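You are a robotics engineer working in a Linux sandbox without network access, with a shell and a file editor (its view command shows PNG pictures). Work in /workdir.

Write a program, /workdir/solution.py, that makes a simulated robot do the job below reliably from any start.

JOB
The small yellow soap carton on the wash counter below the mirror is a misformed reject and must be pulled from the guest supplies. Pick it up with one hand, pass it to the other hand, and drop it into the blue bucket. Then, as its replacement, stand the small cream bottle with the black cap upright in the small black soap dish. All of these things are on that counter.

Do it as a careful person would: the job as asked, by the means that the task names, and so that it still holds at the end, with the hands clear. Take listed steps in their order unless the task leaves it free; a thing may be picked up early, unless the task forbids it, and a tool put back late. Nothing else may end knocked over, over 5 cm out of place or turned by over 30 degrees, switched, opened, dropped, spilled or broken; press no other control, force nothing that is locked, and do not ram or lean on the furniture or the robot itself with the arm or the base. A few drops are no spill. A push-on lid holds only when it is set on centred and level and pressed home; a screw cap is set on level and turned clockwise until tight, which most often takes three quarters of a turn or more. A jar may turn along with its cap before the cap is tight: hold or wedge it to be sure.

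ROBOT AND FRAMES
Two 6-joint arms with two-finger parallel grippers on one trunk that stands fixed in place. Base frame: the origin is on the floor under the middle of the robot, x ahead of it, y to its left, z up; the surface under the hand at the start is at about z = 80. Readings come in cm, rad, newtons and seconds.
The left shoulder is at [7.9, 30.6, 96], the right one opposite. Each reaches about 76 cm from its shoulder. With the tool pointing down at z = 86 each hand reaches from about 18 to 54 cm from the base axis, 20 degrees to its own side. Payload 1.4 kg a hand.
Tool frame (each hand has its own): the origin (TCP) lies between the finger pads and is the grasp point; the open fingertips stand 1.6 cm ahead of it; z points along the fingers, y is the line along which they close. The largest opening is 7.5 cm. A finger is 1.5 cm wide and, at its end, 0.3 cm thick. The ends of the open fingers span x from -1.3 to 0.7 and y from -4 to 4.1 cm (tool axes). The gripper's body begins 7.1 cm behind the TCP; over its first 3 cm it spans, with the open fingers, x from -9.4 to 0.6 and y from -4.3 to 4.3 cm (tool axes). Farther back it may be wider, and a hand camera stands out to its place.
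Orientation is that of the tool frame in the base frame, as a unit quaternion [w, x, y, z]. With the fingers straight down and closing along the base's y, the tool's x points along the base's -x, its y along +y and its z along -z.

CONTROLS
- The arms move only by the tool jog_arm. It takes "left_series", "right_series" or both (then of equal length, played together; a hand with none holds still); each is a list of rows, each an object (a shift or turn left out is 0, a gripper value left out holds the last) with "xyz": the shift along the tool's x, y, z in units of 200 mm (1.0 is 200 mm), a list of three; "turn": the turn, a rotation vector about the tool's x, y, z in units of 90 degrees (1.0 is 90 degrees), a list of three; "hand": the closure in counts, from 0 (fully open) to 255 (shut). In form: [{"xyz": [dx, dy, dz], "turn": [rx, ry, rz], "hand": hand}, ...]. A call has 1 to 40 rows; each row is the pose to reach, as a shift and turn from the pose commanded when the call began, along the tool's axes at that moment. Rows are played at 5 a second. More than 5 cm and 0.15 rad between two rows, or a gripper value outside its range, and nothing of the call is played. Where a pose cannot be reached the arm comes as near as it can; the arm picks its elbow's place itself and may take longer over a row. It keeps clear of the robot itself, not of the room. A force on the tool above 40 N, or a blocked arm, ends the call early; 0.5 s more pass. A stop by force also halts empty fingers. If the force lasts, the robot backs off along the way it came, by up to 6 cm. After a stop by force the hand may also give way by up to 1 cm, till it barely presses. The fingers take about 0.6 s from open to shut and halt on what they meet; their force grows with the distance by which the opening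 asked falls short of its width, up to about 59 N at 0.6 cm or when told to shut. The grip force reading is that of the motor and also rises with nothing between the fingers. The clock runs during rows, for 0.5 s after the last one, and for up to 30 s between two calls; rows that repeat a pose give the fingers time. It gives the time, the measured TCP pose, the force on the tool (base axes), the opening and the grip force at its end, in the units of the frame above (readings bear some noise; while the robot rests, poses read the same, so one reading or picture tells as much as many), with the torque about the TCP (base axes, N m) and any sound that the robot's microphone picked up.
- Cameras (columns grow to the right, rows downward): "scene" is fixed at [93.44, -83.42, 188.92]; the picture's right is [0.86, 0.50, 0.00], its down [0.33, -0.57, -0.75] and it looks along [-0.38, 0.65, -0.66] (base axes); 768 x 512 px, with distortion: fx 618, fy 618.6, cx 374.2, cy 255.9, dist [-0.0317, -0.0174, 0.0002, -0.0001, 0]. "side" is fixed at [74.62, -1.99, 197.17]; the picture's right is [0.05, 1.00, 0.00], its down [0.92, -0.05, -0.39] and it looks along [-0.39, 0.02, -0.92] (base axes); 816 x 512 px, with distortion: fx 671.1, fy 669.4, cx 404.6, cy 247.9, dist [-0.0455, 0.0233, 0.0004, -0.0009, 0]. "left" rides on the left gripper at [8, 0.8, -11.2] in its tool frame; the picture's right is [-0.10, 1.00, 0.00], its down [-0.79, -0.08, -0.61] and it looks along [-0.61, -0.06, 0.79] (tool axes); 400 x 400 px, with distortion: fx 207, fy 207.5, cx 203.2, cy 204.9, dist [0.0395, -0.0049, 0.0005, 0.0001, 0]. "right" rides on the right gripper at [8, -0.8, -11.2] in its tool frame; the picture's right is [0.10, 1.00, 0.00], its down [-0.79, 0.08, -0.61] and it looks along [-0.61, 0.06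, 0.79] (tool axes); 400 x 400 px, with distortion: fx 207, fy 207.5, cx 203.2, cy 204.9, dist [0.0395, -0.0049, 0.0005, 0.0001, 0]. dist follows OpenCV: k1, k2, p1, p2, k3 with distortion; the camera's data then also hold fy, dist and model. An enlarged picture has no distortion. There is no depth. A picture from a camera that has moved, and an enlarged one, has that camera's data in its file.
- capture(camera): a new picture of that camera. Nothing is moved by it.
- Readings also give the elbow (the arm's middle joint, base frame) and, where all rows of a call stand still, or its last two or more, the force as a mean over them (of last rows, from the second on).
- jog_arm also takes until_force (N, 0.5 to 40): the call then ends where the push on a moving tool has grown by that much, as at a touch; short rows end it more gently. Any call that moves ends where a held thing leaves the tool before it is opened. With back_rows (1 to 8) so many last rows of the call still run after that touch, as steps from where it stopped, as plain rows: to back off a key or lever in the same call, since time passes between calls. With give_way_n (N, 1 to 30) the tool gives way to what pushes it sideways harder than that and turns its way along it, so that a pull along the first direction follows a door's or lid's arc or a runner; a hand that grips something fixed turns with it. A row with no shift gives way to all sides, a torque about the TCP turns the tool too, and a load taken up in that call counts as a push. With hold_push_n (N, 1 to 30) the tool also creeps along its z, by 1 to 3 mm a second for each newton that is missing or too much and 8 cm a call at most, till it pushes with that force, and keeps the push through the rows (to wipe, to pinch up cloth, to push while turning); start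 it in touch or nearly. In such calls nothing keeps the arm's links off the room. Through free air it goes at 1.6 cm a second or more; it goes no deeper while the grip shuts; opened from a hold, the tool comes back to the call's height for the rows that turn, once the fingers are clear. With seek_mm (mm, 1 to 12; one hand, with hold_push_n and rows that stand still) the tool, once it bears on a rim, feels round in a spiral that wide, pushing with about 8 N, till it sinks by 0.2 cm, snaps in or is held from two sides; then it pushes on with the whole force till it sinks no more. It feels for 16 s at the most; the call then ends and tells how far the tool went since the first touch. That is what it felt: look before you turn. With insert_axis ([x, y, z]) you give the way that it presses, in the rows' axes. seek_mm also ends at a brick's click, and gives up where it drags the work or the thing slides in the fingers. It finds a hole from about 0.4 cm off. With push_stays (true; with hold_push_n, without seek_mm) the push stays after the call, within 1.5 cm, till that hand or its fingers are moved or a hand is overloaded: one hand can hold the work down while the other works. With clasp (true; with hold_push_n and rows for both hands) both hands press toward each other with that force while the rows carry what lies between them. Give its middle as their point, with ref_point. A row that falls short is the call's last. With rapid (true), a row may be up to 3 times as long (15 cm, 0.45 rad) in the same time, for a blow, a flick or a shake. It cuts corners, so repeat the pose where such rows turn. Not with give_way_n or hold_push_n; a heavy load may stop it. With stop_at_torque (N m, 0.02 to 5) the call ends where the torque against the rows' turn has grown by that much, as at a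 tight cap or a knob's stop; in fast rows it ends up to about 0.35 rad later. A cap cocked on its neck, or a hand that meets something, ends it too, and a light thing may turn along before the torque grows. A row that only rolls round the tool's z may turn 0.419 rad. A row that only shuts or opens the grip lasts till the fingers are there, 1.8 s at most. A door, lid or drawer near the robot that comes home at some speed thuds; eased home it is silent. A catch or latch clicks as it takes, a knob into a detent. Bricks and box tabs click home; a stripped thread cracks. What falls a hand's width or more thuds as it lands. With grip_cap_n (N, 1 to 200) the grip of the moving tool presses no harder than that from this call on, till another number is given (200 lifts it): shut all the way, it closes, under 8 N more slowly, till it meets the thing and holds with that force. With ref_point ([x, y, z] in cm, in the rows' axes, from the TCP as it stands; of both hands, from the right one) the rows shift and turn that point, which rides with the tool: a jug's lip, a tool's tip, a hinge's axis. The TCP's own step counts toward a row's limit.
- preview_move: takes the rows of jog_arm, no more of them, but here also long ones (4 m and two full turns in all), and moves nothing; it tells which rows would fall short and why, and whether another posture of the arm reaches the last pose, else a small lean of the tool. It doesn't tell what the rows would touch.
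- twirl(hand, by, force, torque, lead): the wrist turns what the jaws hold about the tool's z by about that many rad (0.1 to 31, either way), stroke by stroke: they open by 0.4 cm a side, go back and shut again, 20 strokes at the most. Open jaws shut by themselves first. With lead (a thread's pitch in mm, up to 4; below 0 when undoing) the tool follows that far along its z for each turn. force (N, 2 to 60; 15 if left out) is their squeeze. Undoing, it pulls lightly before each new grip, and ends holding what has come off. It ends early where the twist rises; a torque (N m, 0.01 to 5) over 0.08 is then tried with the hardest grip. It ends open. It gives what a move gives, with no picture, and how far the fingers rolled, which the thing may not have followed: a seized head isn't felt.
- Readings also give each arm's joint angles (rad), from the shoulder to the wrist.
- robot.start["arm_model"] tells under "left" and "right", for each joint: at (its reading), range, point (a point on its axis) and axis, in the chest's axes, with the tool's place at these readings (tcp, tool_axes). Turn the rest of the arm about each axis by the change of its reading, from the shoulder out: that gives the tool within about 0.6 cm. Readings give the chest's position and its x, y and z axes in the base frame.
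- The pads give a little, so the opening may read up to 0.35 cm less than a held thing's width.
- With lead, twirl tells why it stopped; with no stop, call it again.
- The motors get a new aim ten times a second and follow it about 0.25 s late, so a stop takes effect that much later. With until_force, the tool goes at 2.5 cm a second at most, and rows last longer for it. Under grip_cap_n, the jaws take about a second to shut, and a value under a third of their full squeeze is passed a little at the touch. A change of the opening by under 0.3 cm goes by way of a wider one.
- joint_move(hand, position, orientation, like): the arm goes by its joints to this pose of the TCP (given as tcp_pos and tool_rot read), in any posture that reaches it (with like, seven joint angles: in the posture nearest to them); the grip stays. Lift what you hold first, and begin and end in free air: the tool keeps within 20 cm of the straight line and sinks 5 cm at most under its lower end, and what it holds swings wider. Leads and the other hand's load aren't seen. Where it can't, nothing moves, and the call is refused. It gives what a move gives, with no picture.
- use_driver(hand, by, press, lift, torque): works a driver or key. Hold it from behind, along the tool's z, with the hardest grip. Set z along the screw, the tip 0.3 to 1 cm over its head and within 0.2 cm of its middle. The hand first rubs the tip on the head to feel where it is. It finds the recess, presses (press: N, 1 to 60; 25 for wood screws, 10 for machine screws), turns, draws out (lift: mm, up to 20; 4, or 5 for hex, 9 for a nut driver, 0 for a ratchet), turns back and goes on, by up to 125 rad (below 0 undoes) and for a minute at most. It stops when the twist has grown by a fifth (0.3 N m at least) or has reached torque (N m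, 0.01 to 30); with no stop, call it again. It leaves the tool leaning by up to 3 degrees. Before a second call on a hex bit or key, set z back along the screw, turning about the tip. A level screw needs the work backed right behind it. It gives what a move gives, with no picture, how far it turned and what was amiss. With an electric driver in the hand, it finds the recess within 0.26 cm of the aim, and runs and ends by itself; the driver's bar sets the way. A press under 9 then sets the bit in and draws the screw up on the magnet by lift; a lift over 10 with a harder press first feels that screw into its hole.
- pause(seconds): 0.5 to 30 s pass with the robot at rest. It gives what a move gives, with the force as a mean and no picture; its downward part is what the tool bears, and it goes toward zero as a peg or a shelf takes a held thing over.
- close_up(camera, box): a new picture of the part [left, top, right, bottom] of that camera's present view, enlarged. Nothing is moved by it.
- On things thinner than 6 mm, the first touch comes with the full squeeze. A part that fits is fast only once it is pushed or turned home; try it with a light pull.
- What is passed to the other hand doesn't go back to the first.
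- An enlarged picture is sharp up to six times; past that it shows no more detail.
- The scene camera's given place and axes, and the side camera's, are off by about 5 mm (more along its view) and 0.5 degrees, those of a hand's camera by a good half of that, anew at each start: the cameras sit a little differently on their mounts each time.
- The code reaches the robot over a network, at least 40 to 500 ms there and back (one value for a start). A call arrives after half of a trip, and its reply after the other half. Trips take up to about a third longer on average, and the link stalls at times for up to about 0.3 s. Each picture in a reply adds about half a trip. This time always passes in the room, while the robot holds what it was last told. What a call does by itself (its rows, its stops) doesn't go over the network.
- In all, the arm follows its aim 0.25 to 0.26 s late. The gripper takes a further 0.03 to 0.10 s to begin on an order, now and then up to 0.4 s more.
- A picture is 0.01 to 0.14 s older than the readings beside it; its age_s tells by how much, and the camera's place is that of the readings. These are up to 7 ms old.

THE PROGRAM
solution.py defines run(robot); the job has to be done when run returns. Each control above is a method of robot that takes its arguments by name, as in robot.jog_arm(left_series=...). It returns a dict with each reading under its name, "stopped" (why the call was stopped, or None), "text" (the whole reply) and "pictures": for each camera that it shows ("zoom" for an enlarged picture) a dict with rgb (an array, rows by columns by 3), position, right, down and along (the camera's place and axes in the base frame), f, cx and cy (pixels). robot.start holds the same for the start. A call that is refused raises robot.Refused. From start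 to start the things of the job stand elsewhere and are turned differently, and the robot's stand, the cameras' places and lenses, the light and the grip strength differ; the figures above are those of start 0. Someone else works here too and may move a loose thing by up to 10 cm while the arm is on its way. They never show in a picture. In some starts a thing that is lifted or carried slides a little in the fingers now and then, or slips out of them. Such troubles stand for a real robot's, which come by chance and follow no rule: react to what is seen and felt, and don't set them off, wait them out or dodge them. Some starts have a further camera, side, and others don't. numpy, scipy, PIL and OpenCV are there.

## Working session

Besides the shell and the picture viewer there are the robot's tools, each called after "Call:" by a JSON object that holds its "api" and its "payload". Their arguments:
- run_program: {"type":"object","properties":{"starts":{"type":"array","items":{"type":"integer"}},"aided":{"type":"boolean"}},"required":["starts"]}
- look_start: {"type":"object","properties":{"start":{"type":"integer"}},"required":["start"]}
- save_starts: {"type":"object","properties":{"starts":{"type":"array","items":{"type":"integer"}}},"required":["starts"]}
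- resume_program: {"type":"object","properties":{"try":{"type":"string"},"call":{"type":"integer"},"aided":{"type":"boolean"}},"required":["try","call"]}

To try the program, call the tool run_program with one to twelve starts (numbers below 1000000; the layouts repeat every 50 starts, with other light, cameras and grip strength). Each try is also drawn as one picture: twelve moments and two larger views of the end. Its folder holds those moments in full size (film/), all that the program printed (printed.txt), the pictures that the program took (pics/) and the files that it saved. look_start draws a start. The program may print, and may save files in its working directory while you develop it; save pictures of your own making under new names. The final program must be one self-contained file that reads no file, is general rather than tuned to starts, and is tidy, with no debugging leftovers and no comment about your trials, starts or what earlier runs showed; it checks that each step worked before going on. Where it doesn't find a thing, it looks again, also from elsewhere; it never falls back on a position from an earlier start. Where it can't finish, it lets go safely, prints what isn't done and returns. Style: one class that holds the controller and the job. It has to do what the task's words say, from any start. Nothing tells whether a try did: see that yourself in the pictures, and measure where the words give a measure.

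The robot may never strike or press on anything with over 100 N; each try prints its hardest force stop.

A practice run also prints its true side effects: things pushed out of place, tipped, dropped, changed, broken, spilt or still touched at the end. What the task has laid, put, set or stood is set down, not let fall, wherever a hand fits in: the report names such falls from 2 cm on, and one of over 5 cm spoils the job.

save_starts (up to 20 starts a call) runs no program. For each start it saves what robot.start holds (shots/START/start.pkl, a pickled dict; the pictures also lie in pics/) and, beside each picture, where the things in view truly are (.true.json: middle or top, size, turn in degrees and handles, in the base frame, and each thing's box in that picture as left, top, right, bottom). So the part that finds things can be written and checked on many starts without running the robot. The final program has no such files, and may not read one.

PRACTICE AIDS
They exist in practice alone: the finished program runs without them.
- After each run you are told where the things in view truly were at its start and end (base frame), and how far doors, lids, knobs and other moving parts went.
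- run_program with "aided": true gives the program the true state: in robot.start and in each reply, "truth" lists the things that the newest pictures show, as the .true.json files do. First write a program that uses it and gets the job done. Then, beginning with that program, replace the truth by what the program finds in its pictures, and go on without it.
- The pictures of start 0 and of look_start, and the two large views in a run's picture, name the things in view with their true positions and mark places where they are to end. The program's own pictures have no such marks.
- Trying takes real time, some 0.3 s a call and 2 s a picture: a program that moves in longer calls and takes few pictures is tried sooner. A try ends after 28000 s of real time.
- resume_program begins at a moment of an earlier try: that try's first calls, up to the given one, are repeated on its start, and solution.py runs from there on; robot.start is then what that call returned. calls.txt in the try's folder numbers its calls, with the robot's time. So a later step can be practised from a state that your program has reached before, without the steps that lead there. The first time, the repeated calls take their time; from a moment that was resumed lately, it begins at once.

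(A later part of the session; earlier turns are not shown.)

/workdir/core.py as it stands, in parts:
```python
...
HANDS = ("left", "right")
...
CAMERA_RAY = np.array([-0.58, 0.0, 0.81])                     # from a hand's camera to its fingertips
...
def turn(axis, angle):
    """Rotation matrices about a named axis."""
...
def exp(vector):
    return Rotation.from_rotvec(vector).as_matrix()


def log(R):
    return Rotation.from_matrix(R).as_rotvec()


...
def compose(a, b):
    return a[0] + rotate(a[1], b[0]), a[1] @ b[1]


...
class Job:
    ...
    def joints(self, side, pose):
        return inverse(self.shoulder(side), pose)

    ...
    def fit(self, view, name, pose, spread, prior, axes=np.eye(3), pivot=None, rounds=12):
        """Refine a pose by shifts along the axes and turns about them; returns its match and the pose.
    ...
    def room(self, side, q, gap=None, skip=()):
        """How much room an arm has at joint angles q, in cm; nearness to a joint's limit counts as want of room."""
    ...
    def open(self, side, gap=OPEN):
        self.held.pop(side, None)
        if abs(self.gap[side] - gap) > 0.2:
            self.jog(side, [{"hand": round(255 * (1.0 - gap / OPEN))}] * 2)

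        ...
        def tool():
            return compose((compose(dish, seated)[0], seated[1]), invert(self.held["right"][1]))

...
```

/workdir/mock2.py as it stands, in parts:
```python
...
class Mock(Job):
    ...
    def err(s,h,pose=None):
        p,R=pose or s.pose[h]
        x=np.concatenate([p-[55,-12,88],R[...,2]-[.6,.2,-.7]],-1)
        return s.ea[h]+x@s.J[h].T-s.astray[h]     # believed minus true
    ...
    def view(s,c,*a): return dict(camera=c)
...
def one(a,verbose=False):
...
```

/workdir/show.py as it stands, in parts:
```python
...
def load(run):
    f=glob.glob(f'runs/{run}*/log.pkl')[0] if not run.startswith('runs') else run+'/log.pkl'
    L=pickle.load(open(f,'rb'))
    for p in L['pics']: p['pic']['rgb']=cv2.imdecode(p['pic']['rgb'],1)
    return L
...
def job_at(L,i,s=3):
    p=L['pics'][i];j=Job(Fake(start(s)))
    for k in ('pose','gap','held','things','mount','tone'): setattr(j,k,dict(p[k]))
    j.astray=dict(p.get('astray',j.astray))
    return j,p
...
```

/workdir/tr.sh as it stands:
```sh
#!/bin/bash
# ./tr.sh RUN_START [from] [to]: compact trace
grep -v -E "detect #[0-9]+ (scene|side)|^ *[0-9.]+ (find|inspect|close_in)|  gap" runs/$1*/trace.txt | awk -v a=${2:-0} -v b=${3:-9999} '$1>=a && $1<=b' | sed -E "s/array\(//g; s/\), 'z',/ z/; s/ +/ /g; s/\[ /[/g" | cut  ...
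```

Call:
{"api": "run_program", "payload": {"starts": [20,70,78,77], "aided": true}}

```text
start 20: the program ran to its end; ended at 252 s after 122 calls; force stops 0; side effects: none; picture: runs/029_start20/film.png
truly, at the start (base frame, cm): soap box middle [67.9, -5.3, 80.8], turned 153.0 degrees; bucket middle [57.0, 16.2, 93.2], turned 175.0 degrees; shower gel bottle middle [71.8, -12.7, 84.5], turned -155.0 degrees; soap dish top [52.2, -32.9, 80.5], turned 31.0 degrees; soap dish middle [52.2, -32.9, 80.8], turned 31.0 degrees; towel ring middle [41.0, -45.0, 67.0], turned to 0.0 degrees (shut 0.0, open 100.0); bucket handle middle [58.1, 29.4, 103.8], turned to 93.0 degrees (shut 93.0, open -93.0); bottle cap middle [71.8, -12.7, 88.6], turned -155.0 degrees
truly, at the end (base frame, cm): soap box middle [57.1, 16.6, 82.5], turned -29.0 degrees; bucket middle [57.0, 16.2, 93.2], turned 175.0 degrees; shower gel bottle middle [52.5, -32.9, 85.0], turned -162.0 degrees; soap dish top [52.2, -32.9, 80.5], turned 31.0 degrees; bottle cap middle [52.5, -32.9, 89.1], turned -162.0 degrees; soap dish middle [52.2, -32.9, 80.8], turned 31.0 degrees; bucket handle middle [58.1, 29.4, 103.8], turned to 93.0 degrees (shut 93.0, open -93.0); towel ring middle [41.0, -45.0, 67.0], turned to 0.0 degrees (shut 0.0, open 100.0)
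truly, parts that move: towel ring turns from 0 (shut) to 100 (open) degrees: 0 at the start, 0 to 0 on the way, 0 at the end; bucket handle turns from 93 (shut) to -93 (open) degrees: 93 at the start, 93 to 93 on the way, 93 at the end; basin stopper slides from 0 (shut) to 13 (open) mm: 13 at the start, 13 to 13 on the way, 13 at the end
END 251.8 passed True discarded True placed True pics 59 F 12

start 70: the program ran to its end; ended at 251 s after 112 calls; force stops 0; side effects: none; picture: runs/029_start70/film.png
truly, at the start (base frame, cm): soap box middle [67.9, -5.3, 80.8], turned 153.0 degrees; bucket middle [57.0, 16.2, 93.2], turned 175.0 degrees; shower gel bottle middle [71.8, -12.7, 84.5], turned -155.0 degrees; soap dish top [52.2, -32.9, 80.5], turned 31.0 degrees; soap dish middle [52.2, -32.9, 80.8], turned 31.0 degrees; towel ring middle [41.0, -45.0, 67.0], turned to 0.0 degrees (shut 0.0, open 100.0); bucket handle middle [58.1, 29.4, 103.8], turned to 93.0 degrees (shut 93.0, open -93.0); bottle cap middle [71.8, -12.7, 88.6], turned -155.0 degrees
truly, at the end (base frame, cm): soap box middle [62.9, 16.5, 82.5], turned 4.0 degrees; bucket middle [57.0, 16.2, 93.2], turned 175.0 degrees; shower gel bottle middle [52.9, -32.9, 85.0], turned -152.0 degrees; soap dish top [52.2, -32.9, 80.5], turned 31.0 degrees; bottle cap middle [52.9, -32.9, 89.1], turned -152.0 degrees; soap dish middle [52.2, -32.9, 80.8], turned 31.0 degrees; bucket handle middle [58.1, 29.4, 103.8], turned to 93.0 degrees (shut 93.0, open -93.0); towel ring middle [41.0, -45.0, 67.0], turned to 0.0 degrees (shut 0.0, open 100.0)
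truly, parts that move: towel ring turns from 0 (shut) to 100 (open) degrees: 0 at the start, 0 to 0 on the way, 0 at the end; bucket handle turns from 93 (shut) to -93 (open) degrees: 93 at the start, 93 to 93 on the way, 93 at the end; basin stopper slides from 0 (shut) to 13 (open) mm: 13 at the start, 13 to 13 on the way, 13 at the end
END 251.0 passed True discarded True placed True pics 59 F 9

start 78: the program ran to its end; ended at 325 s after 154 calls; force stops 0; side effects: none; picture: runs/029_start78/film.png
truly, at the start (base frame, cm): soap box middle [69.0, -13.3, 80.8], turned -158.0 degrees; bucket middle [56.5, 13.2, 93.2], turned -177.0 degrees; shower gel bottle middle [67.8, -6.0, 84.5], turned 91.0 degrees; soap dish top [55.6, -30.6, 80.5], turned -153.0 degrees; soap dish middle [55.6, -30.6, 80.8], turned -153.0 degrees; towel ring middle [41.0, -50.0, 67.0], turned to 0.0 degrees (shut 0.0, open 100.0); bucket handle middle [55.9, 26.5, 103.8], turned to 93.0 degrees (shut 93.0, open -93.0); bottle cap middle [67.8, -6.0, 88.6], turned 91.0 degrees
truly, at the end (base frame, cm): soap box middle [50.1, 15.3, 82.5], turned -18.0 degrees; bucket middle [56.5, 13.2, 93.2], turned -177.0 degrees; shower gel bottle middle [55.1, -31.6, 85.0], turned -49.0 degrees; soap dish top [55.6, -30.6, 80.5], turned -153.0 degrees; bottle cap middle [55.1, -31.6, 89.1], turned -49.0 degrees; soap dish middle [55.6, -30.6, 80.8], turned -153.0 degrees; bucket handle middle [55.9, 26.5, 103.8], turned to 93.0 degrees (shut 93.0, open -93.0); towel ring middle [41.0, -50.0, 67.0], turned to 0.0 degrees (shut 0.0, open 100.0)
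truly, parts that move: towel ring turns from 0 (shut) to 100 (open) degrees: 0 at the start, 0 to 0 on the way, 0 at the end; bucket handle turns from 93 (shut) to -93 (open) degrees: 93 at the start, 93 to 93 on the way, 93 at the end; basin stopper slides from 0 (shut) to 13 (open) mm: 13 at the start, 13 to 13 on the way, 13 at the end
Setback: the bottle slid in the fingers
END 325.3 passed True discarded True placed True pics 74 F 14

start 77: the program ran to its end; ended at 322 s after 145 calls; force stops 0; side effects: none; picture: runs/029_start77/film.png
truly, at the start (base frame, cm): soap box middle [66.0, -6.7, 80.8], turned -179.0 degrees; bucket middle [61.3, 16.0, 93.2], turned -177.0 degrees; shower gel bottle middle [59.3, -2.4, 84.5], turned -141.0 degrees; soap dish top [51.6, -23.7, 80.5], turned 96.0 degrees; soap dish middle [51.6, -23.7, 80.8], turned 96.0 degrees; towel ring middle [41.0, -45.0, 67.0], turned to 0.0 degrees (shut 0.0, open 100.0); bucket handle middle [60.6, 29.3, 103.8], turned to 93.0 degrees (shut 93.0, open -93.0); bottle cap middle [59.3, -2.4, 88.6], turned -141.0 degrees
truly, at the end (base frame, cm): soap box middle [66.2, 12.1, 82.5], turned 133.0 degrees; bucket middle [61.3, 16.0, 93.2], turned -177.0 degrees; shower gel bottle middle [51.6, -23.7, 85.0], turned 130.0 degrees; soap dish top [51.6, -23.7, 80.5], turned 96.0 degrees; bottle cap middle [51.6, -23.7, 89.1], turned 130.0 degrees; soap dish middle [51.6, -23.7, 80.8], turned 96.0 degrees; bucket handle middle [60.6, 29.2, 103.8], turned to 93.0 degrees (shut 93.0, open -93.0); towel ring middle [41.0, -45.0, 67.0], turned to 0.0 degrees (shut 0.0, open 100.0)
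truly, parts that move: towel ring turns from 0 (shut) to 100 (open) degrees: 0 at the start, 0 to 0 on the way, 0 at the end; bucket handle turns from 93 (shut) to -93 (open) degrees: 93 at the start, 93 to 93 on the way, 93 at the end; basin stopper slides from 0 (shut) to 13 (open) mm: 13 at the start, 13 to 13 on the way, 13 at the end; right cupboard door turns from 0 (shut) to 100 (open) degrees: 0 at the start, 0 to 0 on the way, 0 at the end
Setback: the carton slipped out of the right hand
END 321.9 passed True discarded True placed True pics 68 F 16
```

```bash
cd /workdir; ./tr.sh 029_start78 170 290; cat v/mock_moved.txt
```

```text
 171.7 move right at [67.55 -6.88 86.85] off [0.06 0.09 1.09] 1.2 F [0.1 0.4 1.7]
 171.7 open right
 176.9 move right at [62.55 -13.09 88.87] off [0.19 -0.12 -0.48] 0.6 F [11.1 2.7 -1.8]
 176.9 !! the bottle slid in the fingers
 176.9 travel left ([24., 42., 106.] z [0.43, 0. , -0.9 ]))
 176.9 travel right ([32., -32., 106.] z [0.41, 0.15, -0.9 ]))
 185.2 detect #47 right bottle 0.41 [58.84 -8.26 81.39] err [-5.26 0.84 -0.21] swing [-4. 0. -0.]
 185.2 pick bottle
 185.2 travel left ([24., 42., 106.] z [0.43, 0. , -0.9 ]))
 185.2 open right 5.4
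 194.6 travel right ([62.19, -11.08, 90.27] z [0.55, 0.5 , -0.67]))
 201.5 detect #50 right bottle 0.39 [62.79 -11.3 82.89] err [-1.31 -2.2 1.29] swing [-0.5 0.7 -0. ]
 201.5 align 
 201.5 astray {'left': [1.07, -1.06, -1.95]), 'right': [0.4 , -0.44, -0.53])}
 205.3 move right at [63.75 -9.59 88.34] off [-0.02 0.06 0.07] 0.5 F [-7.8 -1.9 -0.2]
 205.3 fit #51 right bottle 0.39 [64.21 -9.71 81.25] err [0.11 -0.61 -0.35] swing [-1.8 1.9 0. ]
 207.5 move right at [63.99 -9.75 87.98] off [-0. 0.17 -0.01] 0.6 F [-6.7 -1.7 -0.7]
 207.5 fit #52 right bottle 0.39 [64.04 -9.61 81.26] err [-0.06 -0.51 -0.34] swing [-1.9 1.8 -0. ]
 210.8 move right at [63.84 -10.04 81.24] off [-0.01 -0.23 -0.27] 0.2 F [-5.1 -0.8 0.8]
 212.7 move right at [63.84 -9.83 81.39] off [-0.01 -0.02 -0.12] 0.4 F [-3.2 -0.9 -0.6]
 212.7 grasp right bottle ([64.04, -9.61, 81.26] z [-0.7 , -0.71, 0. ])) 3.1
 218.1 move right at [63.56 -9.79 86.48] off [-0.3 0.04 -0.93] 1.1 F [1. 0. -1.9]
 218.1 grip [-0.14 0. 0.29] [-164. 0. -74.] true [2.52 0.06 4.27] tilt 90
 218.1 set_down right
 218.1 travel right ([58.03, -11.05, 87.95] z [0.09, 0.74, -0.66])) 
 233.2 short 1.1
 235.0 move right at [57.67 -10.95 87.64] off [-0.36 0.1 -0.31] 0.3 F [-0.1 0. 0.9]
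 235.0 grip [-0.14 0. 0.29] [-164. 0. -74.] true [-2.78 6.2 5.93] tilt 90
 235.0 release right ([58.03, -11.05, 84.95] z [0.09, 0.74, -0.66])) ([58.05, -10.92, 84.65]), 'z', [0., 0., 1.]))
 237.0 move right at [58.43 -10.98 86.01] off [0.4 0.07 1.56] 2.4 F [-1.4 -0.3 3.9]
 237.0 open right
 242.0 move right at [57.21 -18.71 87.48] off [-0.27 0.21 -1.03] 1.4 F [-0.8 1.3 -1.7]
 242.0 pick bottle
 242.0 travel left ([24., 42., 106.] z [0.43, 0. , -0.9 ]))
 246.5 open right 7.5
 246.5 travel right ([53.95, -18.02, 86.65] z [0.34, 0.59, -0.74]))
 259.7 short 0.7
 261.6 move right at [54.15 -17.97 86.97] off [0.2 0.05 0.32] 0.8 F [1.1 -1.8 2.4]
 261.6 detect #57 right bottle 0.44 [57.94 -10.65 83.47] err [-0.76 -0.35 -1.03] swing [0. 1.2 0. ]
 261.6 align 
 261.6 astray {'left': [0.96, -0.79, -3.13]), 'right': [0.29, -0.16, -1.71])}
 266.2 move right at [56.09 -14.19 85.11] off [0.02 0.03 -0.09] 0.3 F [-5.3 -0.5 0.3]
 266.2 fit #58 right bottle 0.74 [58.83 -9.95 85.06] err [0.13 0.35 0.56] swing [-1. -0. 0.]
 268.5 move right at [56.7 -13.22 85.53] off [-0.22 0.03 -0.14] 0.5 F [1.4 -0.6 1.1]
 270.3 move right at [57.17 -13.28 85.82] off [0.25 -0.03 0.15] 0.5 F [-5.3 -0.8 0.3]
 272.1 move right at [56.81 -13.31 85.48] off [-0.11 -0.06 -0.19] 0.2 F [1. -0.3 0. ]
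 272.1 fit #59 right bottle 0.74 [59.21 -9.46 85.16] err [0.51 0.84 0.66] swing [-0.4 0.1 0. ]
 274.4 move right at [57.28 -12.93 85.91] off [-0.02 -0.17 0.13] 0.3 F [-4.3 -0.9 0.2]
 274.4 fit #60 right bottle 0.75 [59.21 -9.51 85.2 ] err [0.51 0.79 0.7 ] swing [-0.2 0.2 -0. ]
 277.1 move right at [58.99 -9.49 84.76] off [-0.11 0.21 0.06] 0.4 F [-6.7 -2.4 -0.3]
 277.1 fit #61 right bottle 0.38 [59.5 -9.65 85.44] err [0.8 0.65 0.94] swing [0.1 -0.9 0. ]
 279.5 move right at [59.59 -9.8 84.98] off [0.2 0.05 0.03] 0.4 F [-1. -0.1 -0.4]
 279.5 fit #62 right bottle 0.40 [59.5 -10.07 85.5 ] err [0.8 0.23 1. ] swing [-0.5 0.1 -0. ]
 281.8 move right at [59.12 -10.4 84.53] off [-0.28 -0.13 -0.47] 0.8 F [0.9 0.2 -1.6]
 283.5 move right at [59.61 -10.22 85.15] off [0.21 0.05 0.15] 0.7 F [-1. 0. -2.5]
 285.4 move right at [59.12 -10.21 84.77] off [-0.28 0.06 -0.23] 0.5 F [1.2 0.2 -1.9]
 285.4 fit #63 right bottle 0.38 [59.43 -9.86 85.47] err [0.73 0.44 0.97] swing [0.2 0. 0. ]
 285.4 grasp right bottle ([59.43, -9.86, 85.47] z [0., 0., 1.])) 3.1
```

View /workdir/runs/029_start78/film.png

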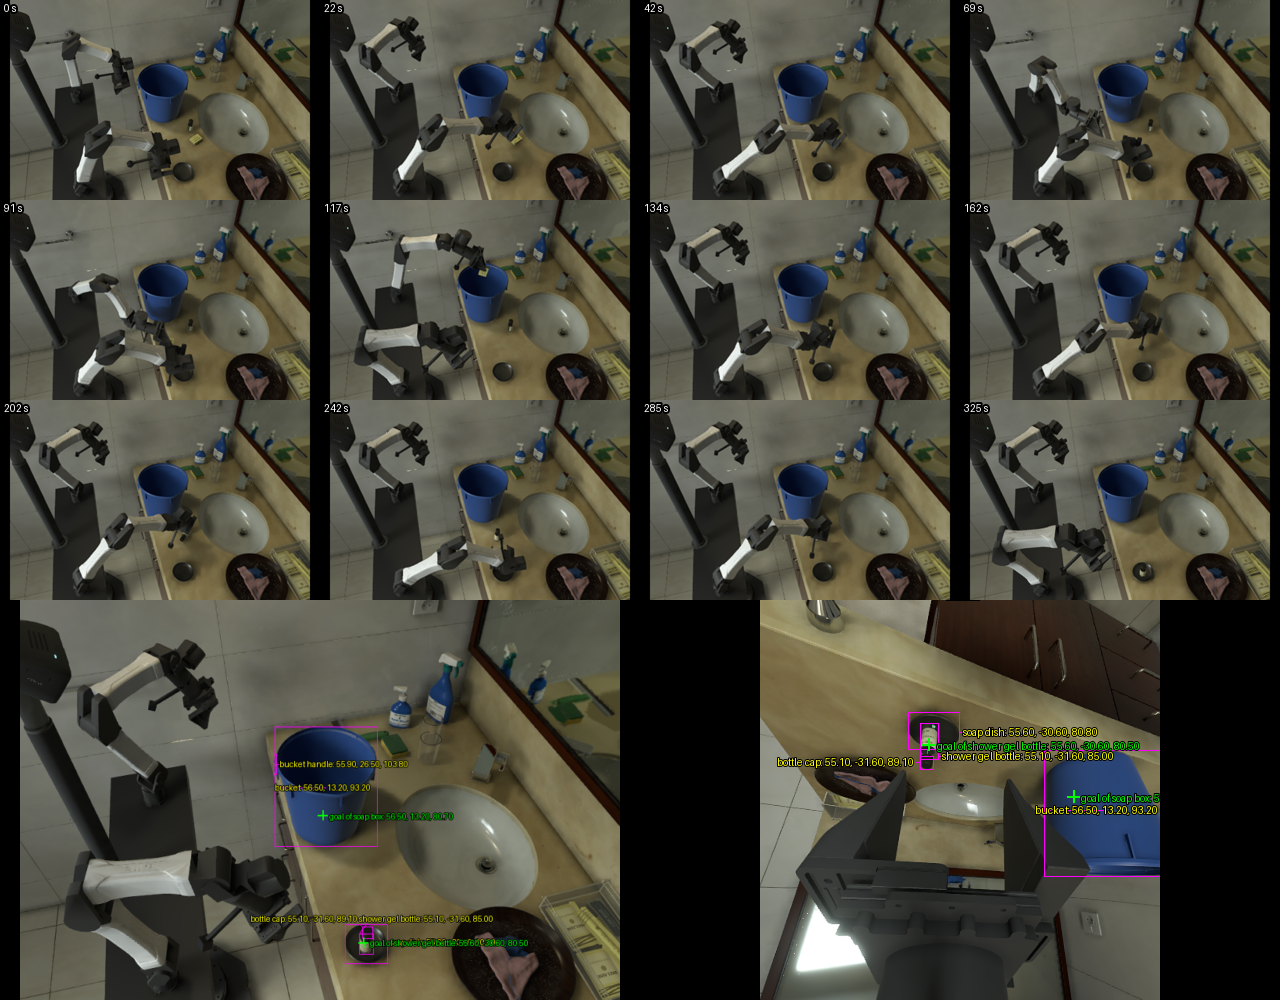

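```bash
cd /workdir && ./tr.sh 029_start78 125 177; cat show.py | head -30
```

```text
 125.6 pick bottle
 125.6 travel left ([24., 42., 106.] z [0.43, 0. , -0.9 ]))
 125.6 open right 7.5
 125.6 travel right ([59.98, -15.45, 89.07] z [0.54, 0.65, -0.54]))
 134.5 detect #35 right bottle 0.42 [68.14 -5.28 84.25] err [0.34 0.72 -0.25] swing [-1.2 -0.1 0. ]
 134.5 align 
 134.5 astray {'left': [2.08, 0.78, -3.42]), 'right': [1.41, 1.4 , -2.01])}
 134.5 travel left ([24., 42., 106.] z [0.43, 0. , -0.9 ]))
 134.5 open right 7.5
 134.5 travel right ([62.42, -12.54, 86.65] z [0.54, 0.65, -0.54]))
 143.5 short 0.7
 145.3 move right at [62.19 -12.47 86.26] off [-0.23 0.07 -0.39] 0.4 F [-0.1 -1. 1.7]
 145.3 detect #38 right bottle 0.32 [67.96 -6.18 84.78] err [0.16 -0.18 0.28] swing [-0.8 -1.5 0. ]
 145.3 align 
 145.3 astray {'left': [2.35, 0.86, -3.29]), 'right': [1.68, 1.48, -1.87])}
 150.1 FORCE [2.0, 0.3, 0.9] [-13.4, -4.1, 1.4]
 150.1 move right at [65.23 -9.28 85.21] off [-0.07 -0.08 -0.13] 0.5 F [-13.4 -4.1 1.4]
 150.1 fit #39 right bottle 0.44 [67.81 -6.54 85.07] err [0.01 -0.54 0.57] swing [0.4 -0.6 0. ]
 152.3 move right at [65.44 -9.59 85.32] off [0.06 -0.13 -0.37] 0.4 F [5.3 1.3 -0.2]
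 154.1 move right at [65.37 -9.28 85.42] off [-0.01 0.18 -0.27] 0.2 F [6.4 1.2 -1.6]
 155.9 move right at [65.43 -9.5 85.63] off [0.05 -0.04 -0.06] 0.4 F [4.9 1.9 -2.4]
 155.9 fit #40 right bottle 0.40 [67.88 -6.85 85.14] err [0.08 -0.85 0.64] swing [0.2 -0.5 0. ]
 158.4 move right at [67.64 -6.9 85.42] off [-0.14 0.11 0.79] 0.5 F [-7.4 -2.6 1.3]
 160.2 move right at [67.92 -7.12 84.85] off [0.14 -0.11 0.22] 0.2 F [-5.4 -2.2 1.9]
 162.0 move right at [67.84 -6.9 84.66] off [0.06 0.11 0.03] 0.5 F [7.7 1.7 -0.7]
 162.0 fit #41 right bottle 0.42 [68.04 -6.71 85.36] err [0.24 -0.71 0.86] swing [-2.3 0.8 -0. ]
 162.0 grasp right bottle ([68.04, -6.7 , 85.36] z [0., 0., 1.])) 3.1
 168.9 move right at [67.49 -6.97 87.16] off [-0.37 -0.11 -1.43] 2.4 F [3.5 0.7 -2.6]
 168.9 fit #42 right bottle 0.09 [67.54 -6.78 87.94] err [0.54 -0.18 2.84] swing [-0.8 -1.7 0.1]
 168.9 fit #42 right bottle 0.46 [67.57 -7.13 86.25] err [0.57 -0.53 1.15] swing [0.7 -2.7 0.1]
 168.9 grip [0.79 -0.16 0.45] [54. -111. -27.] true [1.74 0.67 1.07] tilt 19
 168.9 release right ([67.49, -6.97, 86.27] z [0.55, 0.64, -0.53])) ([67.69, -6.26, 84.65]), 'z', [0., 0., 1.]))
 171.7 move right at [67.55 -6.88 86.85] off [0.06 0.09 1.09] 1.2 F [0.1 0.4 1.7]
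 171.7 open right
 176.9 move right at [62.55 -13.09 88.87] off [0.19 -0.12 -0.48] 0.6 F [11.1 2.7 -1.8]
 176.9 !! the bottle slid in the fingers
 176.9 travel left ([24., 42., 106.] z [0.43, 0. , -0.9 ]))
 176.9 travel right ([32., -32., 106.] z [0.41, 0.15, -0.9 ]))
from off import *
import glob
def load(run):
    f=glob.glob(f'runs/{run}*/log.pkl')[0] if not run.startswith('runs') else run+'/log.pkl'
    L=pickle.load(open(f,'rb'))
    for p in L['pics']: p['pic']['rgb']=cv2.imdecode(p['pic']['rgb'],1)
    return L
def show(L,idx,cols=4,size=380,out='v/m1.png',crop=None):
    ims=[];lab=[]
    for i in idx:
        p=L['pics'][i];rgb=p['pic']['rgb'];sc=size/rgb.shape[1]*(400/crop if crop else 1)
        im=cv2.resize(bright(rgb),None,fx=sc,fy=sc,interpolation=cv2.INTER_CUBIC);t=f'#{i} {p["cam"]} t{p["t"]:.0f}'
        best={}
        for f in L['fits']:
            if f['index']==i and f['score']>best.get(f['name'],dict(score=-9))['score']: best[f['name']]=f
        for f in best.values(): draw(rgb,f['lens'],f['name'],f['pose'],None,sc,im);t+=f' {f["name"][:3]}{f["score"]:.2f}'
        if crop: x=int((200-crop/2)*sc);im=im[0:size,x:x+size]
        ims.append(im);lab.append(t)
    mont(ims,cols,out,1,lab)
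def job_at(L,i,s=3):
    p=L['pics'][i];j=Job(Fake(start(s)))
    for k in ('pose','gap','held','things','mount','tone'): setattr(j,k,dict(p[k]))
    j.astray=dict(p.get('astray',j.astray))
    return j,p
def planes_im(v,k):
    P=v['planes'];return np.dstack([(P[...,DEPTH]<900)*140,P[...,k]*255,P[...,k]*255]).astype(np.uint8)
if __name__=='__main__':
    L=load(sys.argv[1]);idx=[]
    for a in sys.argv[2].split(','):
        idx+=list(range(int(a.split('-')[0]),int(a.split('-')[-1])+1))
```

```bash
cd /workdir && python show.py 029_start78 35,38-42,57,58 && python - <<'EOF'
from show import *
L=load('029_start78')
for i in range(38,48):
    p=L['pics'][i];print(i,p['t'],p['gap'],[(t['centre'],t['tilt']) for t in p['truth'] if t['name']=='shower gel bottle' and 'centre' in t])
EOF
```

```text
38 145.3 {'left': 7.47, 'right': 7.5} [([67.8, -6.0, 84.5], 0)]
39 150.1 {'left': 7.47, 'right': 7.5} [([67.8, -6.0, 84.5], 0)]
40 155.9 {'left': 7.47, 'right': 7.5} [([67.8, -6.0, 84.5], 0)]
41 162.0 {'left': 7.47, 'right': 7.5} [([67.8, -6.0, 84.5], 0)]
42 168.9 {'left': 7.47, 'right': 2.77} [([67.0, -6.6, 85.1], 19)]
43 176.9 {'left': 7.47, 'right': 7.5} [([64.1, -9.1, 81.6], 90)]
44 176.9 {'left': 7.47, 'right': 7.5} [([64.1, -9.1, 81.6], 90)]
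45 185.2 {'left': 7.47, 'right': 7.5} [([64.1, -9.1, 81.6], 90)]
46 185.2 {'left': 7.47, 'right': 7.5} [([64.1, -9.1, 81.6], 90)]
47 185.2 {'left': 7.47, 'right': 7.5} [([64.1, -9.1, 81.6], 90)]
```

View /workdir/v/m1.png

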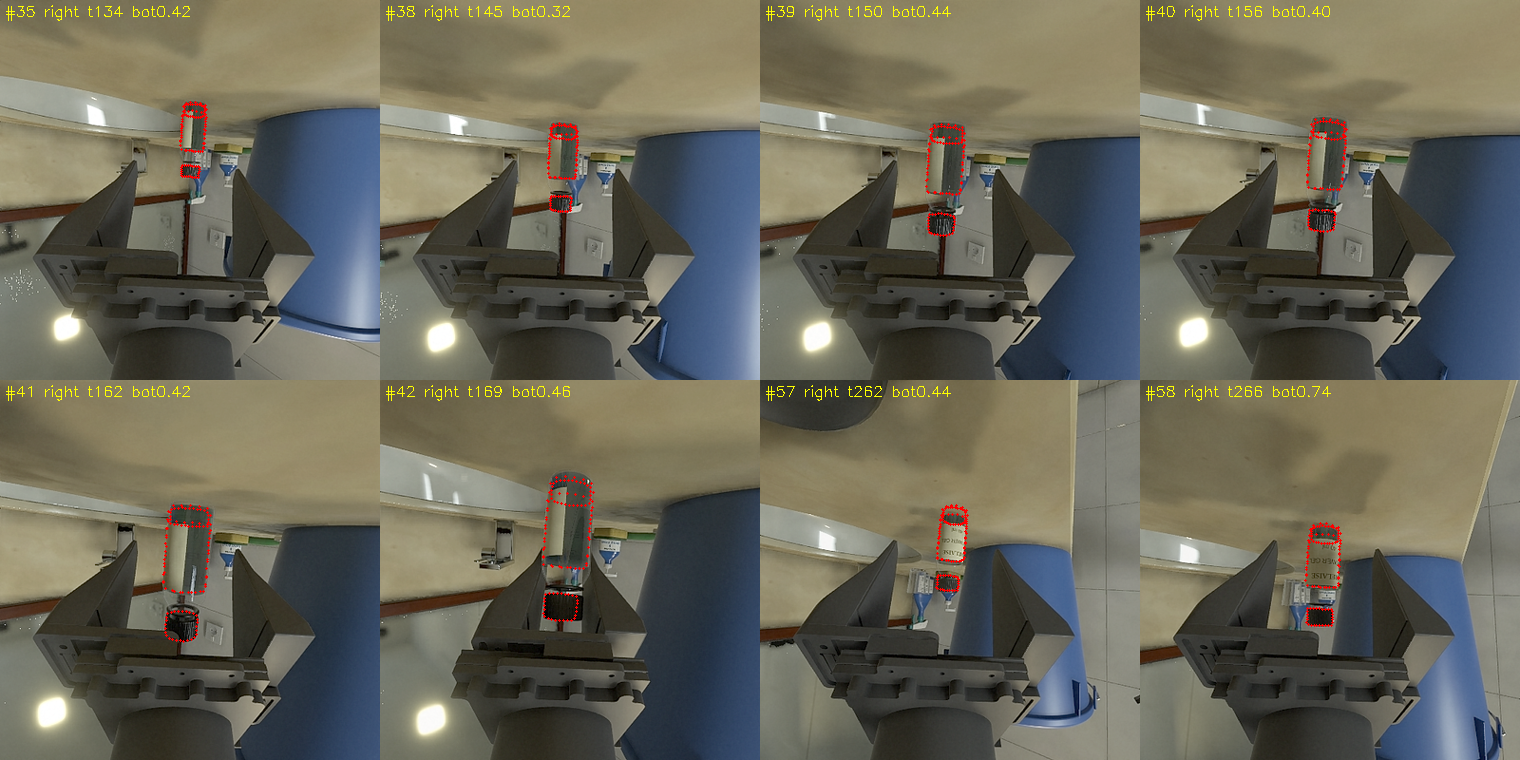

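```bash
cd /workdir && cat t_tilt.py; cat > t_sl.py <<'EOF'
from show import *
out=[]
for f in sorted(glob.glob('runs/*/log.pkl')):
    n=int(f[5:8])
    if n<8: continue
    try: L=pickle.load(open(f,'rb'))
    except Exception: continue
    if not isinstance(L,dict): continue
    prev=None
    for i,p in enumerate(L['pics']):
        h=p['held'].get('right')
        T=[t for t in p['truth'] or [] if t['name']=='shower gel bottle' and 'centre' in t];C=[t for t in p['truth'] or [] if t['name']=='bottle cap' and 'centre' in t]
        if p['cam']=='right' and h and h[0]=='bottle' and T and C:
            ax=np.array(C[0]['centre'])-T[0]['centre'];ax/=np.linalg.norm(ax);a=ax@p['pose']['right'][1];b=h[1][1][:,2]
            sw=np.degrees(np.arctan2(a[0],a[2])-np.arctan2(b[0],b[2]));sw=(sw+180)%360-180
            out.append((f[5:-8],i,T[0]['tilt'],sw,p['gap']['right'],abs(b@CAMERA_RAY)))
print(len(out))
for o in out:
    if abs(o[3])>7 or o[4]<2.9: print(o[0],o[1],'tilt',o[2],'swing %.0f gap %.2f ray %.2f'%o[3:])
pickle.dump(out,open('v/held_bottles.pkl','wb'))
EOF
python t_sl.py; cat v/mock_moved.txt
```

```text
from show import *
for run in sorted(sum([glob.glob(f'runs/{r}_start*') for r in sys.argv[1].split(',')],[])):
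    L=pickle.load(open(run+'/log.pkl','rb'));out=[];first=None
    for i,p in enumerate(L['pics']):
        h=p['held'].get('right')
        if not h or h[0]!='bottle': first=None;continue
        if p['cam']!='right': continue
        if first is None: first=h[1];out.append('|')
        T=[t for t in p['truth'] or [] if t['name']=='shower gel bottle' and 'centre' in t]
        R=p['pose']['right'][1]
        d=np.degrees(np.arctan2(h[1][1][0,2],h[1][1][2,2])-np.arctan2(first[1][0,2],first[1][2,2]))
        est=np.degrees(np.arccos(np.clip((R@h[1][1])[2,2],-1,1)))
        if T and T[0]['tilt']<45: out.append(f"d{d:.0f}/e{est:.0f}/T{T[0]['tilt']:.0f}")
    print(run[5:],' '.join(out))
470
008_start12 38 tilt 19 swing -18 gap 3.02 ray 0.08
008_start12 39 tilt 19 swing -19 gap 3.02 ray 0.08
008_start12 40 tilt 19 swing -19 gap 3.02 ray 0.07
008_start12 41 tilt 19 swing -17 gap 3.02 ray 0.07
008_start12 42 tilt 19 swing -18 gap 3.02 ray 0.08
008_start3 44 tilt 6 swing -8 gap 3.00 ray 0.15
009_start5 47 tilt 7 swing -7 gap 3.01 ray 0.08
009_start5 48 tilt 7 swing -7 gap 3.01 ray 0.08
010_start10 31 tilt 19 swing -18 gap 2.95 ray 0.99
010_start14 71 tilt 20 swing -19 gap 3.02 ray 0.98
010_start14 106 tilt 168 swing -12 gap 2.95 ray 0.99
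010_start14 145 tilt 5 swing -8 gap 3.02 ray 0.17
013_start0 56 tilt 1 swing 2 gap 2.86 ray 0.24
013_start0 57 tilt 7 swing 3 gap 2.86 ray 0.24
013_start0 59 tilt 7 swing 2 gap 2.84 ray 0.24
013_start0 60 tilt 7 swing 3 gap 2.84 ray 0.24
013_start0 61 tilt 5 swing 4 gap 2.84 ray 0.24
013_start0 62 tilt 5 swing 4 gap 2.84 ray 0.24
013_start7 63 tilt 8 swing 8 gap 2.92 ray 0.32
013_start7 64 tilt 5 swing 8 gap 2.92 ray 0.32
013_start7 65 tilt 5 swing 8 gap 2.92 ray 0.32
015_start11 58 tilt 6 swing 7 gap 2.96 ray 0.22
015_start11 59 tilt 8 swing 8 gap 2.96 ray 0.22
015_start11 60 tilt 8 swing 8 gap 2.96 ray 0.22
015_start14 46 tilt 10 swing -9 gap 2.99 ray 0.08
015_start14 49 tilt 8 swing -8 gap 2.99 ray 0.11
015_start14 50 tilt 8 swing -11 gap 2.99 ray 0.06
015_start14 51 tilt 10 swing -10 gap 2.99 ray 0.06
015_start14 52 tilt 10 swing -11 gap 2.99 ray 0.06
015_start2 60 tilt 9 swing 10 gap 3.00 ray 0.28
015_start2 61 tilt 9 swing 12 gap 3.00 ray 0.31
015_start2 62 tilt 12 swing 11 gap 3.00 ray 0.31
015_start2 63 tilt 11 swing 13 gap 3.00 ray 0.31
015_start2 64 tilt 11 swing 13 gap 3.00 ray 0.31
015_start7 50 tilt 8 swing 7 gap 2.92 ray 0.32
015_start7 51 tilt 8 swing 10 gap 2.92 ray 0.36
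015_start7 52 tilt 7 swing 11 gap 2.92 ray 0.36
015_start7 53 tilt 6 swing 10 gap 2.92 ray 0.36
015_start7 54 tilt 6 swing 10 gap 2.92 ray 0.36
018_start19 68 tilt 12 swing -11 gap 2.96 ray 0.21
018_start19 69 tilt 12 swing -14 gap 2.96 ray 0.27
018_start19 70 tilt 15 swing -15 gap 2.96 ray 0.27
018_start19 71 tilt 15 swing -15 gap 2.96 ray 0.27
018_start6 101 tilt 178 swing -179 gap 2.99 ray 0.19
018_start6 102 tilt 177 swing -178 gap 2.99 ray 0.19
018_start6 105 tilt 177 swing -178 gap 2.99 ray 0.19
018_start6 106 tilt 177 swing -178 gap 2.99 ray 0.19
018_start6 107 tilt 177 swing -177 gap 2.99 ray 0.19
018_start6 108 tilt 179 swing 179 gap 2.98 ray 0.19
018_start6 109 tilt 179 swing 179 gap 2.94 ray 0.19
018_start6 110 tilt 176 swing 177 gap 2.94 ray 0.19
018_start6 111 tilt 176 swing 176 gap 2.94 ray 0.19
018_start6 112 tilt 103 swing -110 gap 2.93 ray 0.19
018_start6 113 tilt 107 swing -109 gap 2.93 ray 0.19
018_start6 114 tilt 107 swing -109 gap 2.93 ray 0.19
022_start55 34 tilt 3 swing -3 gap 2.89 ray 0.12
022_start55 35 tilt 3 swing -3 gap 2.89 ray 0.12
022_start55 36 tilt 3 swing -2 gap 2.89 ray 0.12
022_start55 37 tilt 3 swing -2 gap 2.89 ray 0.12
022_start68 35 tilt 1 swing -0 gap 2.88 ray 0.01
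022_start68 36 tilt 1 swing -0 gap 2.88 ray 0.01
022_start68 37 tilt 1 swing -1 gap 2.88 ray 0.01
022_start68 38 tilt 1 swing -1 gap 2.88 ray 0.01
029_start78 42 tilt 19 swing -20 gap 2.77 ray 0.08
```

```bash
cd /workdir && grep -c '' /dev/null; grep -H -B4 '!! the bottle sli' runs/0{1,2}*/trace.txt | grep -E 'grip|!!' | cut -c6-150; cat > t_sl2.py <<'EOF'
from show import *
for run,i in [('029_start78',42),('029_start78',64),('008_start12',38),('008_start12',40),('022_start55',34),('022_start68',35),('029_start20',None),('029_start70',None),('029_start77',None),('028_start25',None),('028_start28',None)]:
    L=load(run)
    if i is None: i=[k for k,p in enumerate(L['pics']) if p['cam']=='right' and p['held'].get('right',[0])[0]=='bottle'][0]
    j,p=job_at(L,i)
    name,grip=j.held['right'];v=j.view('right',p['pic'],name);tool=j.pose['right']
    axes=tool[1]@turn('y',np.arctan2(grip[1][0,2],grip[1][2,2]));out=[]
    for sw in np.radians(np.arange(-32,33,8)):
        S=exp(axes[:,1]*sw);P=compose(tool,grip);P=tool[0]+S@(P[0]-tool[0]),S@P[1]
        spread=np.array([.2,.15,1.2,.06,.01,.03])
        sc=max(j.fit(v,name,P,spread,1.25*spread*[1,1,3,1,1,1],S@axes,tool[0])[0] for _ in range(2));out.append('%.2f'%sc)
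    print(run,i,*out)
EOF
python t_sl2.py
```

```text
0
010_start11/trace.txt:  68.0 !! the bottle slid down in the fingers
013_start7/trace.txt: 251.5 !! the bottle slid down in the fingers
015_start11/trace.txt: 169.2 !! the bottle slipped out of the right hand
016_start13/trace.txt-  45.8   grip [-0.31  0.03 -0.22] [ -25. -139.    8.] true [ 0.4  -0.12 -0.66] tilt 2
016_start13/trace.txt:  51.6 !! the bottle slipped out of the right hand
029_start78/trace.txt: 176.9 !! the bottle slid in the fingers
029_start78 42 0.32 0.38 0.52 0.52 0.44 0.34 0.32 0.34 0.34
029_start78 64 0.17 0.26 0.21 0.31 0.31 0.38 0.39 0.38 0.37
008_start12 38 0.33 0.51 0.66 0.57 0.55 0.46 0.35 0.27 0.19
008_start12 40 0.33 0.51 0.66 0.58 0.55 0.47 0.37 0.30 0.20
022_start55 34 0.13 0.33 0.27 0.33 0.31 0.35 0.46 0.32 0.28
022_start68 35 0.33 0.32 0.32 0.32 0.34 0.41 0.42 0.34 0.29
029_start20 49 0.18 0.24 0.28 0.28 0.37 0.43 0.44 0.47 0.41
029_start70 49 0.24 0.32 0.31 0.32 0.44 0.44 0.38 0.39 0.34
029_start77 17 0.22 0.04 0.20 0.30 0.37 0.36 0.33 0.34 0.24
028_start25 49 0.21 0.26 0.34 0.45 0.45 0.42 0.40 0.38 0.35
028_start28 43 0.21 0.19 0.22 0.23 0.33 0.29 0.34 0.28 0.24
```

```bash
cd /workdir && sleep 420; cat v/mock_moved.txt
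```

```text
ok 98 of 100 time 25.1 moves 28 with hits 10
{'carton': [2.6, 3.1, 4.6], 'bottle': [-1.4, 0.6, 2.6], 'dish': [0.3, 0.8, 0.9], 'bucket': [-2.7, 1.0, 2.6], 'counter': [-0.8, 0.6, 1.2], 'arm': [-0.1, 2.6, 4.6], 'slack': [-0.3, 1.0, 2.5], 'fall': [2.1, 2.4, 2.4]}
[('mv Rc Lc in Rb', 42), ('Rc Lc in mv Rb', 27), ('Rc Lc in Rb mv', 17), ('Rc~ lay Rc Lc in mv Rb', 5), ('mv Rb up Rc Lc in Rb', 3), ('mv Rc~ lay Rc Lc in Rb', 2), ('mv Rb up Rc~ lay Rc Lc in Rb', 1), ('Rb up Rc Lc in Rb mv', 1)]
Counter({'the right hand does not see the carton where it was': 24, 'the right hand does not see the bottle where it was': 13, 'the right hand cannot get at the carton': 2})
Counter({'bottle:find/travel': 3, 'bucket:pick/hover/hover/travel': 3, 'arm:hand_over/travel': 2, 'slack:drop/park/travel': 1, 'counter:pick/set_down/set_down/release/release/withdraw': 1, 'counter:pick/set_down/set_down/release/release': 1, 'bucket:pick/close_in': 1, 'bucket:pick/withdraw': 1, 'bucket:hand_over/travel': 1, 'bucket:pick/hover/hover/park/travel': 1})
FAIL 260 0 {'carton': [63.0, -1.0], 'bottle': [55.0, -1.0], 'dish': [52.0, -19.0], 'bucket': [61.0, 21.0], 'yaw': 142, 'edge': 45.0} mv Rb up ['the right hand cannot get at the carton']
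FAIL 292 0 {'carton': [63.0, -0.0], 'bottle': [70.0, -6.0], 'dish': [55.0, -14.0], 'bucket': [62.0, 22.0], 'yaw': 63, 'edge': 45.0} mv ['the right hand cannot get at the carton']
HIT 202 0 Rc Lc in mv Rb ['arm:hand_over/travel:-0.1']
HIT 210 0 Rc Lc in mv Rb ['bottle:find/travel:-1.4']
HIT 211 0 Rc Lc in Rb mv ['slack:drop/park/travel:-0.3']
HIT 234 0 Rc~ lay Rc Lc in mv Rb ['counter:pick/set_down/set_down/release/release:-0.8', 'counter:pick/set_down/set_down/release/release/withdraw:-0.8']
HIT 251 0 Rc Lc in Rb mv ['arm:hand_over/travel:-0.0']
HIT 255 0 Rc~ lay Rc Lc in mv Rb ['bucket:pick/hover/hover/travel:-1.2', 'bucket:pick/hover/hover/travel:-1.2']
HIT 264 0 mv Rc Lc in Rb ['bucket:pick/hover/hover/travel:-0.6', 'bucket:pick/close_in:-0.6', 'bucket:pick/withdraw:-0.1']
HIT 274 0 Rc Lc in mv Rb ['bottle:find/travel:-0.2']
HIT 290 0 Rc Lc in mv Rb ['bottle:find/travel:-0.3']
HIT 292 0 mv ['bucket:pick/hover/hover/travel:-2.7', 'bucket:pick/hover/hover/park/travel:-2.6']
```

```bash
cd /workdir && cat > t_mk.py <<'EOF'
from mock2 import *
import mock2
mode,s,k=sys.argv[1],int(sys.argv[2]),0
j=one((mode,s,k),True)
print({n:p[0][:2] for n,p in j.T.items()},'ef',j.ef,'ea',j.ea,'S',{h:log(j.S[h]) for h in HANDS})
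def wrap(n):
    f=getattr(Mock,n)
    def g(s,*a,**k):
        h=len(s.hit);m=s.mover
        try: r=f(s,*a,**k)
        finally:
            if n in('travel','move'): print(n,a[0],s.pose[a[0]][0],s.pose[a[0]][1][:,2],'err',s.err(a[0]),'room %.1f'%s.room(a[0],s.joints(a[0],s.pose[a[0]])),s.hit[h:],('MOVED',m,s.T[m][0]) if m!=s.mover else '')
        if n=='align': print('  align',a[1],'belief-true',{n:p[0]-s.T[n][0] for n,p in s.things.items() if n in s.T})
        if n=='choose': print('  choose',r)
        return r
    setattr(Mock,n,g)
for n in ('travel','move','align','choose'): wrap(n)
j.run()
EOF
export OMP_NUM_THREADS=1 OPENBLAS_NUM_THREADS=1; (python t_mk.py moved 255 | head -24 | cut -c1-230 > v/a.txt &  python t_mk.py moved 292 | head -24 | cut -c1-230 > v/b.txt; wait); cat v/a.txt v/b.txt
cat > t_mv.py <<'EOF'
import pickle,glob,numpy as np
for f in sorted(glob.glob('runs/*/log.pkl')):
    if int(f[5:8])<8 or f[5:8] in('010','016','017','018','027'): continue
    L=pickle.load(open(f,'rb'));last={};out=[]
    for p in L['pics']:
        for t in p['truth'] or []:
            if t['name'] in('soap box','shower gel bottle','soap dish','bucket') and 'centre' in t:
                n=t['name'];c=np.array(t['centre']);key={'soap box':'carton','shower gel bottle':'bottle'}.get(n)
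                if any(h[0]==key for h in p['held'].values()): last.pop(n,None);continue
                if n in last and np.linalg.norm(c-last[n])>2.5 and abs(c[2]-last[n][2])<.3: out.append(f"{n.split()[-1]} t{p['t']:.0f} d{np.linalg.norm(c-last[n]):.1f}")
                last[n]=c
    if out: print(f[5:-8],out,end='; ')
EOF
python t_mv.py
```

```text
{'carton': array([67.73, -5.39]), 'bottle': array([ 56.46, -16.3 ]), 'dish': array([ 54.69, -31.54]), 'bucket': array([59.11, 14.1 ])} ef [-1.19  0.13  0.  ] ea {'right': array([ 0.92, -0.82,  0.51]), 'left': array([-0.64, -1.26, 
  choose ('right', 'carton')
travel left [ 24.  42. 106.] [ 0.43  0.   -0.9 ] err [-0.66 -1.18 -0.13] room 4.5 [] 
travel right [65.56 -4.77 88.26] [ 0.68  0.18 -0.71] err [ 1.16 -0.74  0.36] room 1.1 ['bucket:pick/hover/hover/travel:-1.2'] 
  align [ 2.1  -1.43  0.46] belief-true {'bucket': array([-1.5 ,  0.52,  0.  ]), 'dish': array([-1.49,  0.07,  0.  ]), 'bottle': array([-1.38,  0.2 ,  0.  ]), 'carton': array([ 1.16, -0.81,  0.46])}
  choose ('right', 'carton')
travel left [ 24.  42. 106.] [ 0.43 -0.   -0.9 ] err [-2.76  0.25 -0.59] room 5.3 [] 
travel right [65.52 -4.78 88.19] [ 0.74  0.2  -0.64] err [-0.97  0.69 -0.05] room 0.9 ['bucket:pick/hover/hover/travel:-1.2'] 
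  align [-0.   -0.01 -0.25] belief-true {'bucket': array([-1.5 ,  0.52,  0.  ]), 'dish': array([-1.49,  0.07,  0.  ]), 'bottle': array([-1.38,  0.2 ,  0.  ]), 'carton': array([-0.94,  0.61, -0.25])}
move right [65.34 -4.83 84.62] [ 0.72  0.19 -0.66] err [-0.96  0.71  0.22] room 1.6 [] 
move right [65.46 -4.64 81.91] [ 0.72  0.19 -0.66] err [-0.95  0.73  0.25] room 0.2 [] 
move right [65.46 -4.64 87.91] [ 0.72  0.19 -0.66] err [-0.95  0.7   0.19] room 1.5 [] 
travel right [64.41 -7.05 84.66] [ 0.76  0.11 -0.64] err [-1.07  0.68  0.19] room 3.4 [] 
move right [64.41 -7.05 81.16] [ 0.76  0.11 -0.64] err [-1.07  0.69  0.23] room -0.3 [] 
move right [64.41 -7.05 87.66] [ 0.76  0.11 -0.64] err [-1.07  0.66  0.16] room 2.9 [] 
  choose ('right', 'carton')
travel left [ 24.    42.01 106.25] [ 0.43 -0.   -0.9 ] err [-2.76  0.25 -0.35] room 5.3 [] 
travel right [63.87 -7.13 88.26] [ 0.7   0.1  -0.71] err [-1.05  0.66  0.11] room 2.6 [] 
  align [0.14 0.05 0.01] belief-true {'bucket': array([-1.5 ,  0.52,  0.  ]), 'dish': array([-1.49,  0.07,  0.  ]), 'bottle': array([-1.38,  0.2 ,  0.  ]), 'carton': array([-0.96,  0.74,  0.01])}
move right [63.7  -7.18 84.68] [ 0.68  0.1  -0.73] err [-1.17  0.62  0.12] room 2.3 [] 
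move right [63.74 -7.26 81.99] [ 0.68  0.1  -0.73] err [-1.17  0.63  0.14] room 1.4 [] 
move right [63.74 -7.26 87.99] [ 0.68  0.1  -0.73] err [-1.17  0.61  0.08] room 2.2 [] 
travel left [ 23.87  41.96 106.23] [ 0.43 -0.   -0.9 ] err [-2.9   0.2  -0.36] room 5.3 [] 
travel right [ 45.99 -13.82  89.74] [ 0.36  0.74 -0.56] err [-1.13  0.62  0.8 ] room 4.7 [] 
{'carton': array([63.11, -0.28]), 'bottle': array([69.99, -5.56]), 'dish': array([ 55.41, -14.4 ]), 'bucket': array([61.88, 22.15])} ef [-0.38  0.31  0.  ] ea {'right': array([ 0.07,  1.15, -1.28]), 'left': array([-0.14, -1.71,  0
  choose ('right', 'carton')
travel left [ 24.  42. 106.] [ 0.43  0.   -0.9 ] err [ 0.48 -1.68  3.06] room 4.5 [] 
travel right [58.93 -7.55 94.62] [ 0.32  0.63 -0.71] err [-0.12  1.23 -1.44] room 4.7 [] ('MOVED', 'carton', array([68.46,  1.98, 80.85]))
  align [ 0.    0.   -1.74] belief-true {'bucket': array([-0.93,  0.73,  0.  ]), 'dish': array([0.03, 0.12, 0.  ]), 'bottle': array([-0.26,  0.32,  0.  ]), 'carton': array([ 0.06,  1.3 , -1.74])}
  choose ('right', 'carton')
travel left [ 24.  42. 106.] [ 0.43  0.   -0.9 ] err [ 0.48 -1.68  4.8 ] room 6.5 [] 
Setback: the right hand cannot get at the carton
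travel left [ 24.  42. 106.] [ 0.43  0.   -0.9 ] err [ 0.48 -1.68  4.8 ] room 6.5 [] 
travel right [ 32. -32. 106.] [ 0.41  0.15 -0.9 ] err [-0.61  2.02  0.64] room 9.3 [] 
  choose ('right', 'carton')
travel left [ 24.  42. 106.] [ 0.43  0.   -0.9 ] err [ 0.48 -1.68  4.8 ] room 6.5 [] 
travel right [60.87 -1.49 93.27] [ 0.71  0.41 -0.57] err [-0.15  0.86  0.34] room 4.0 [] 
  align [-0.01 -0.3   0.38] belief-true {'bucket': array([-0.93,  0.73,  0.  ]), 'dish': array([0.03, 0.12, 0.  ]), 'bottle': array([-0.26,  0.32,  0.  ]), 'carton': array([-0.26,  0.79,  0.38])}
  choose ('right', 'carton')
travel left [ 24.01  42.3  105.62] [ 0.43  0.   -0.9 ] err [ 0.5  -1.39  4.42] room 6.5 [] 
Setback: the right hand cannot get at the carton
travel left [ 24.01  42.3  105.62] [ 0.43  0.   -0.9 ] err [ 0.5  -1.39  4.42] room 6.5 [] 
travel right [ 32. -32. 106.] [ 0.41  0.15 -0.9 ] err [-0.59  2.32  0.26] room 8.8 [] 
  choose ('right', 'carton')
travel left [ 24.01  42.3  105.62] [ 0.43  0.   -0.9 ] err [ 0.5  -1.39  4.42] room 6.5 [] 
travel right [60.5  -2.96 93.27] [ 0.71  0.41 -0.57] err [-0.16  1.2  -0.05] room 5.5 [] 
  align [0.12 1.53 0.12] belief-true {'bucket': array([-0.93,  0.73,  0.  ]), 'dish': array([0.03, 0.12, 0.  ]), 'bottle': array([-0.26,  0.32,  0.  ]), 'carton': array([-0.49,  1.14,  0.12])}
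  choose ('left', 'carton')
009_start1 ['box t59 d8.2']; 009_start5 ['box t21 d7.7']; 011_start10 ['box t25 d8.4']; 011_start11 ['box t47 d2.6']; 011_start2 ['dish t162 d4.5']; 012_start17 ['box t28 d8.8']; 013_start7 ['box t34 d7.5']; 015_start0 ['box t31 d5.6']; 015_start14 ['box t30 d8.9']; 015_start2 ['box t65 d6.3']; 019_start69 ['box t26 d5.2']; 028_start25 ['box t33 d9.8']; Exception ignored on flushing sys.stdout:
BrokenPipeError: [Errno 32] Broken pipe
```

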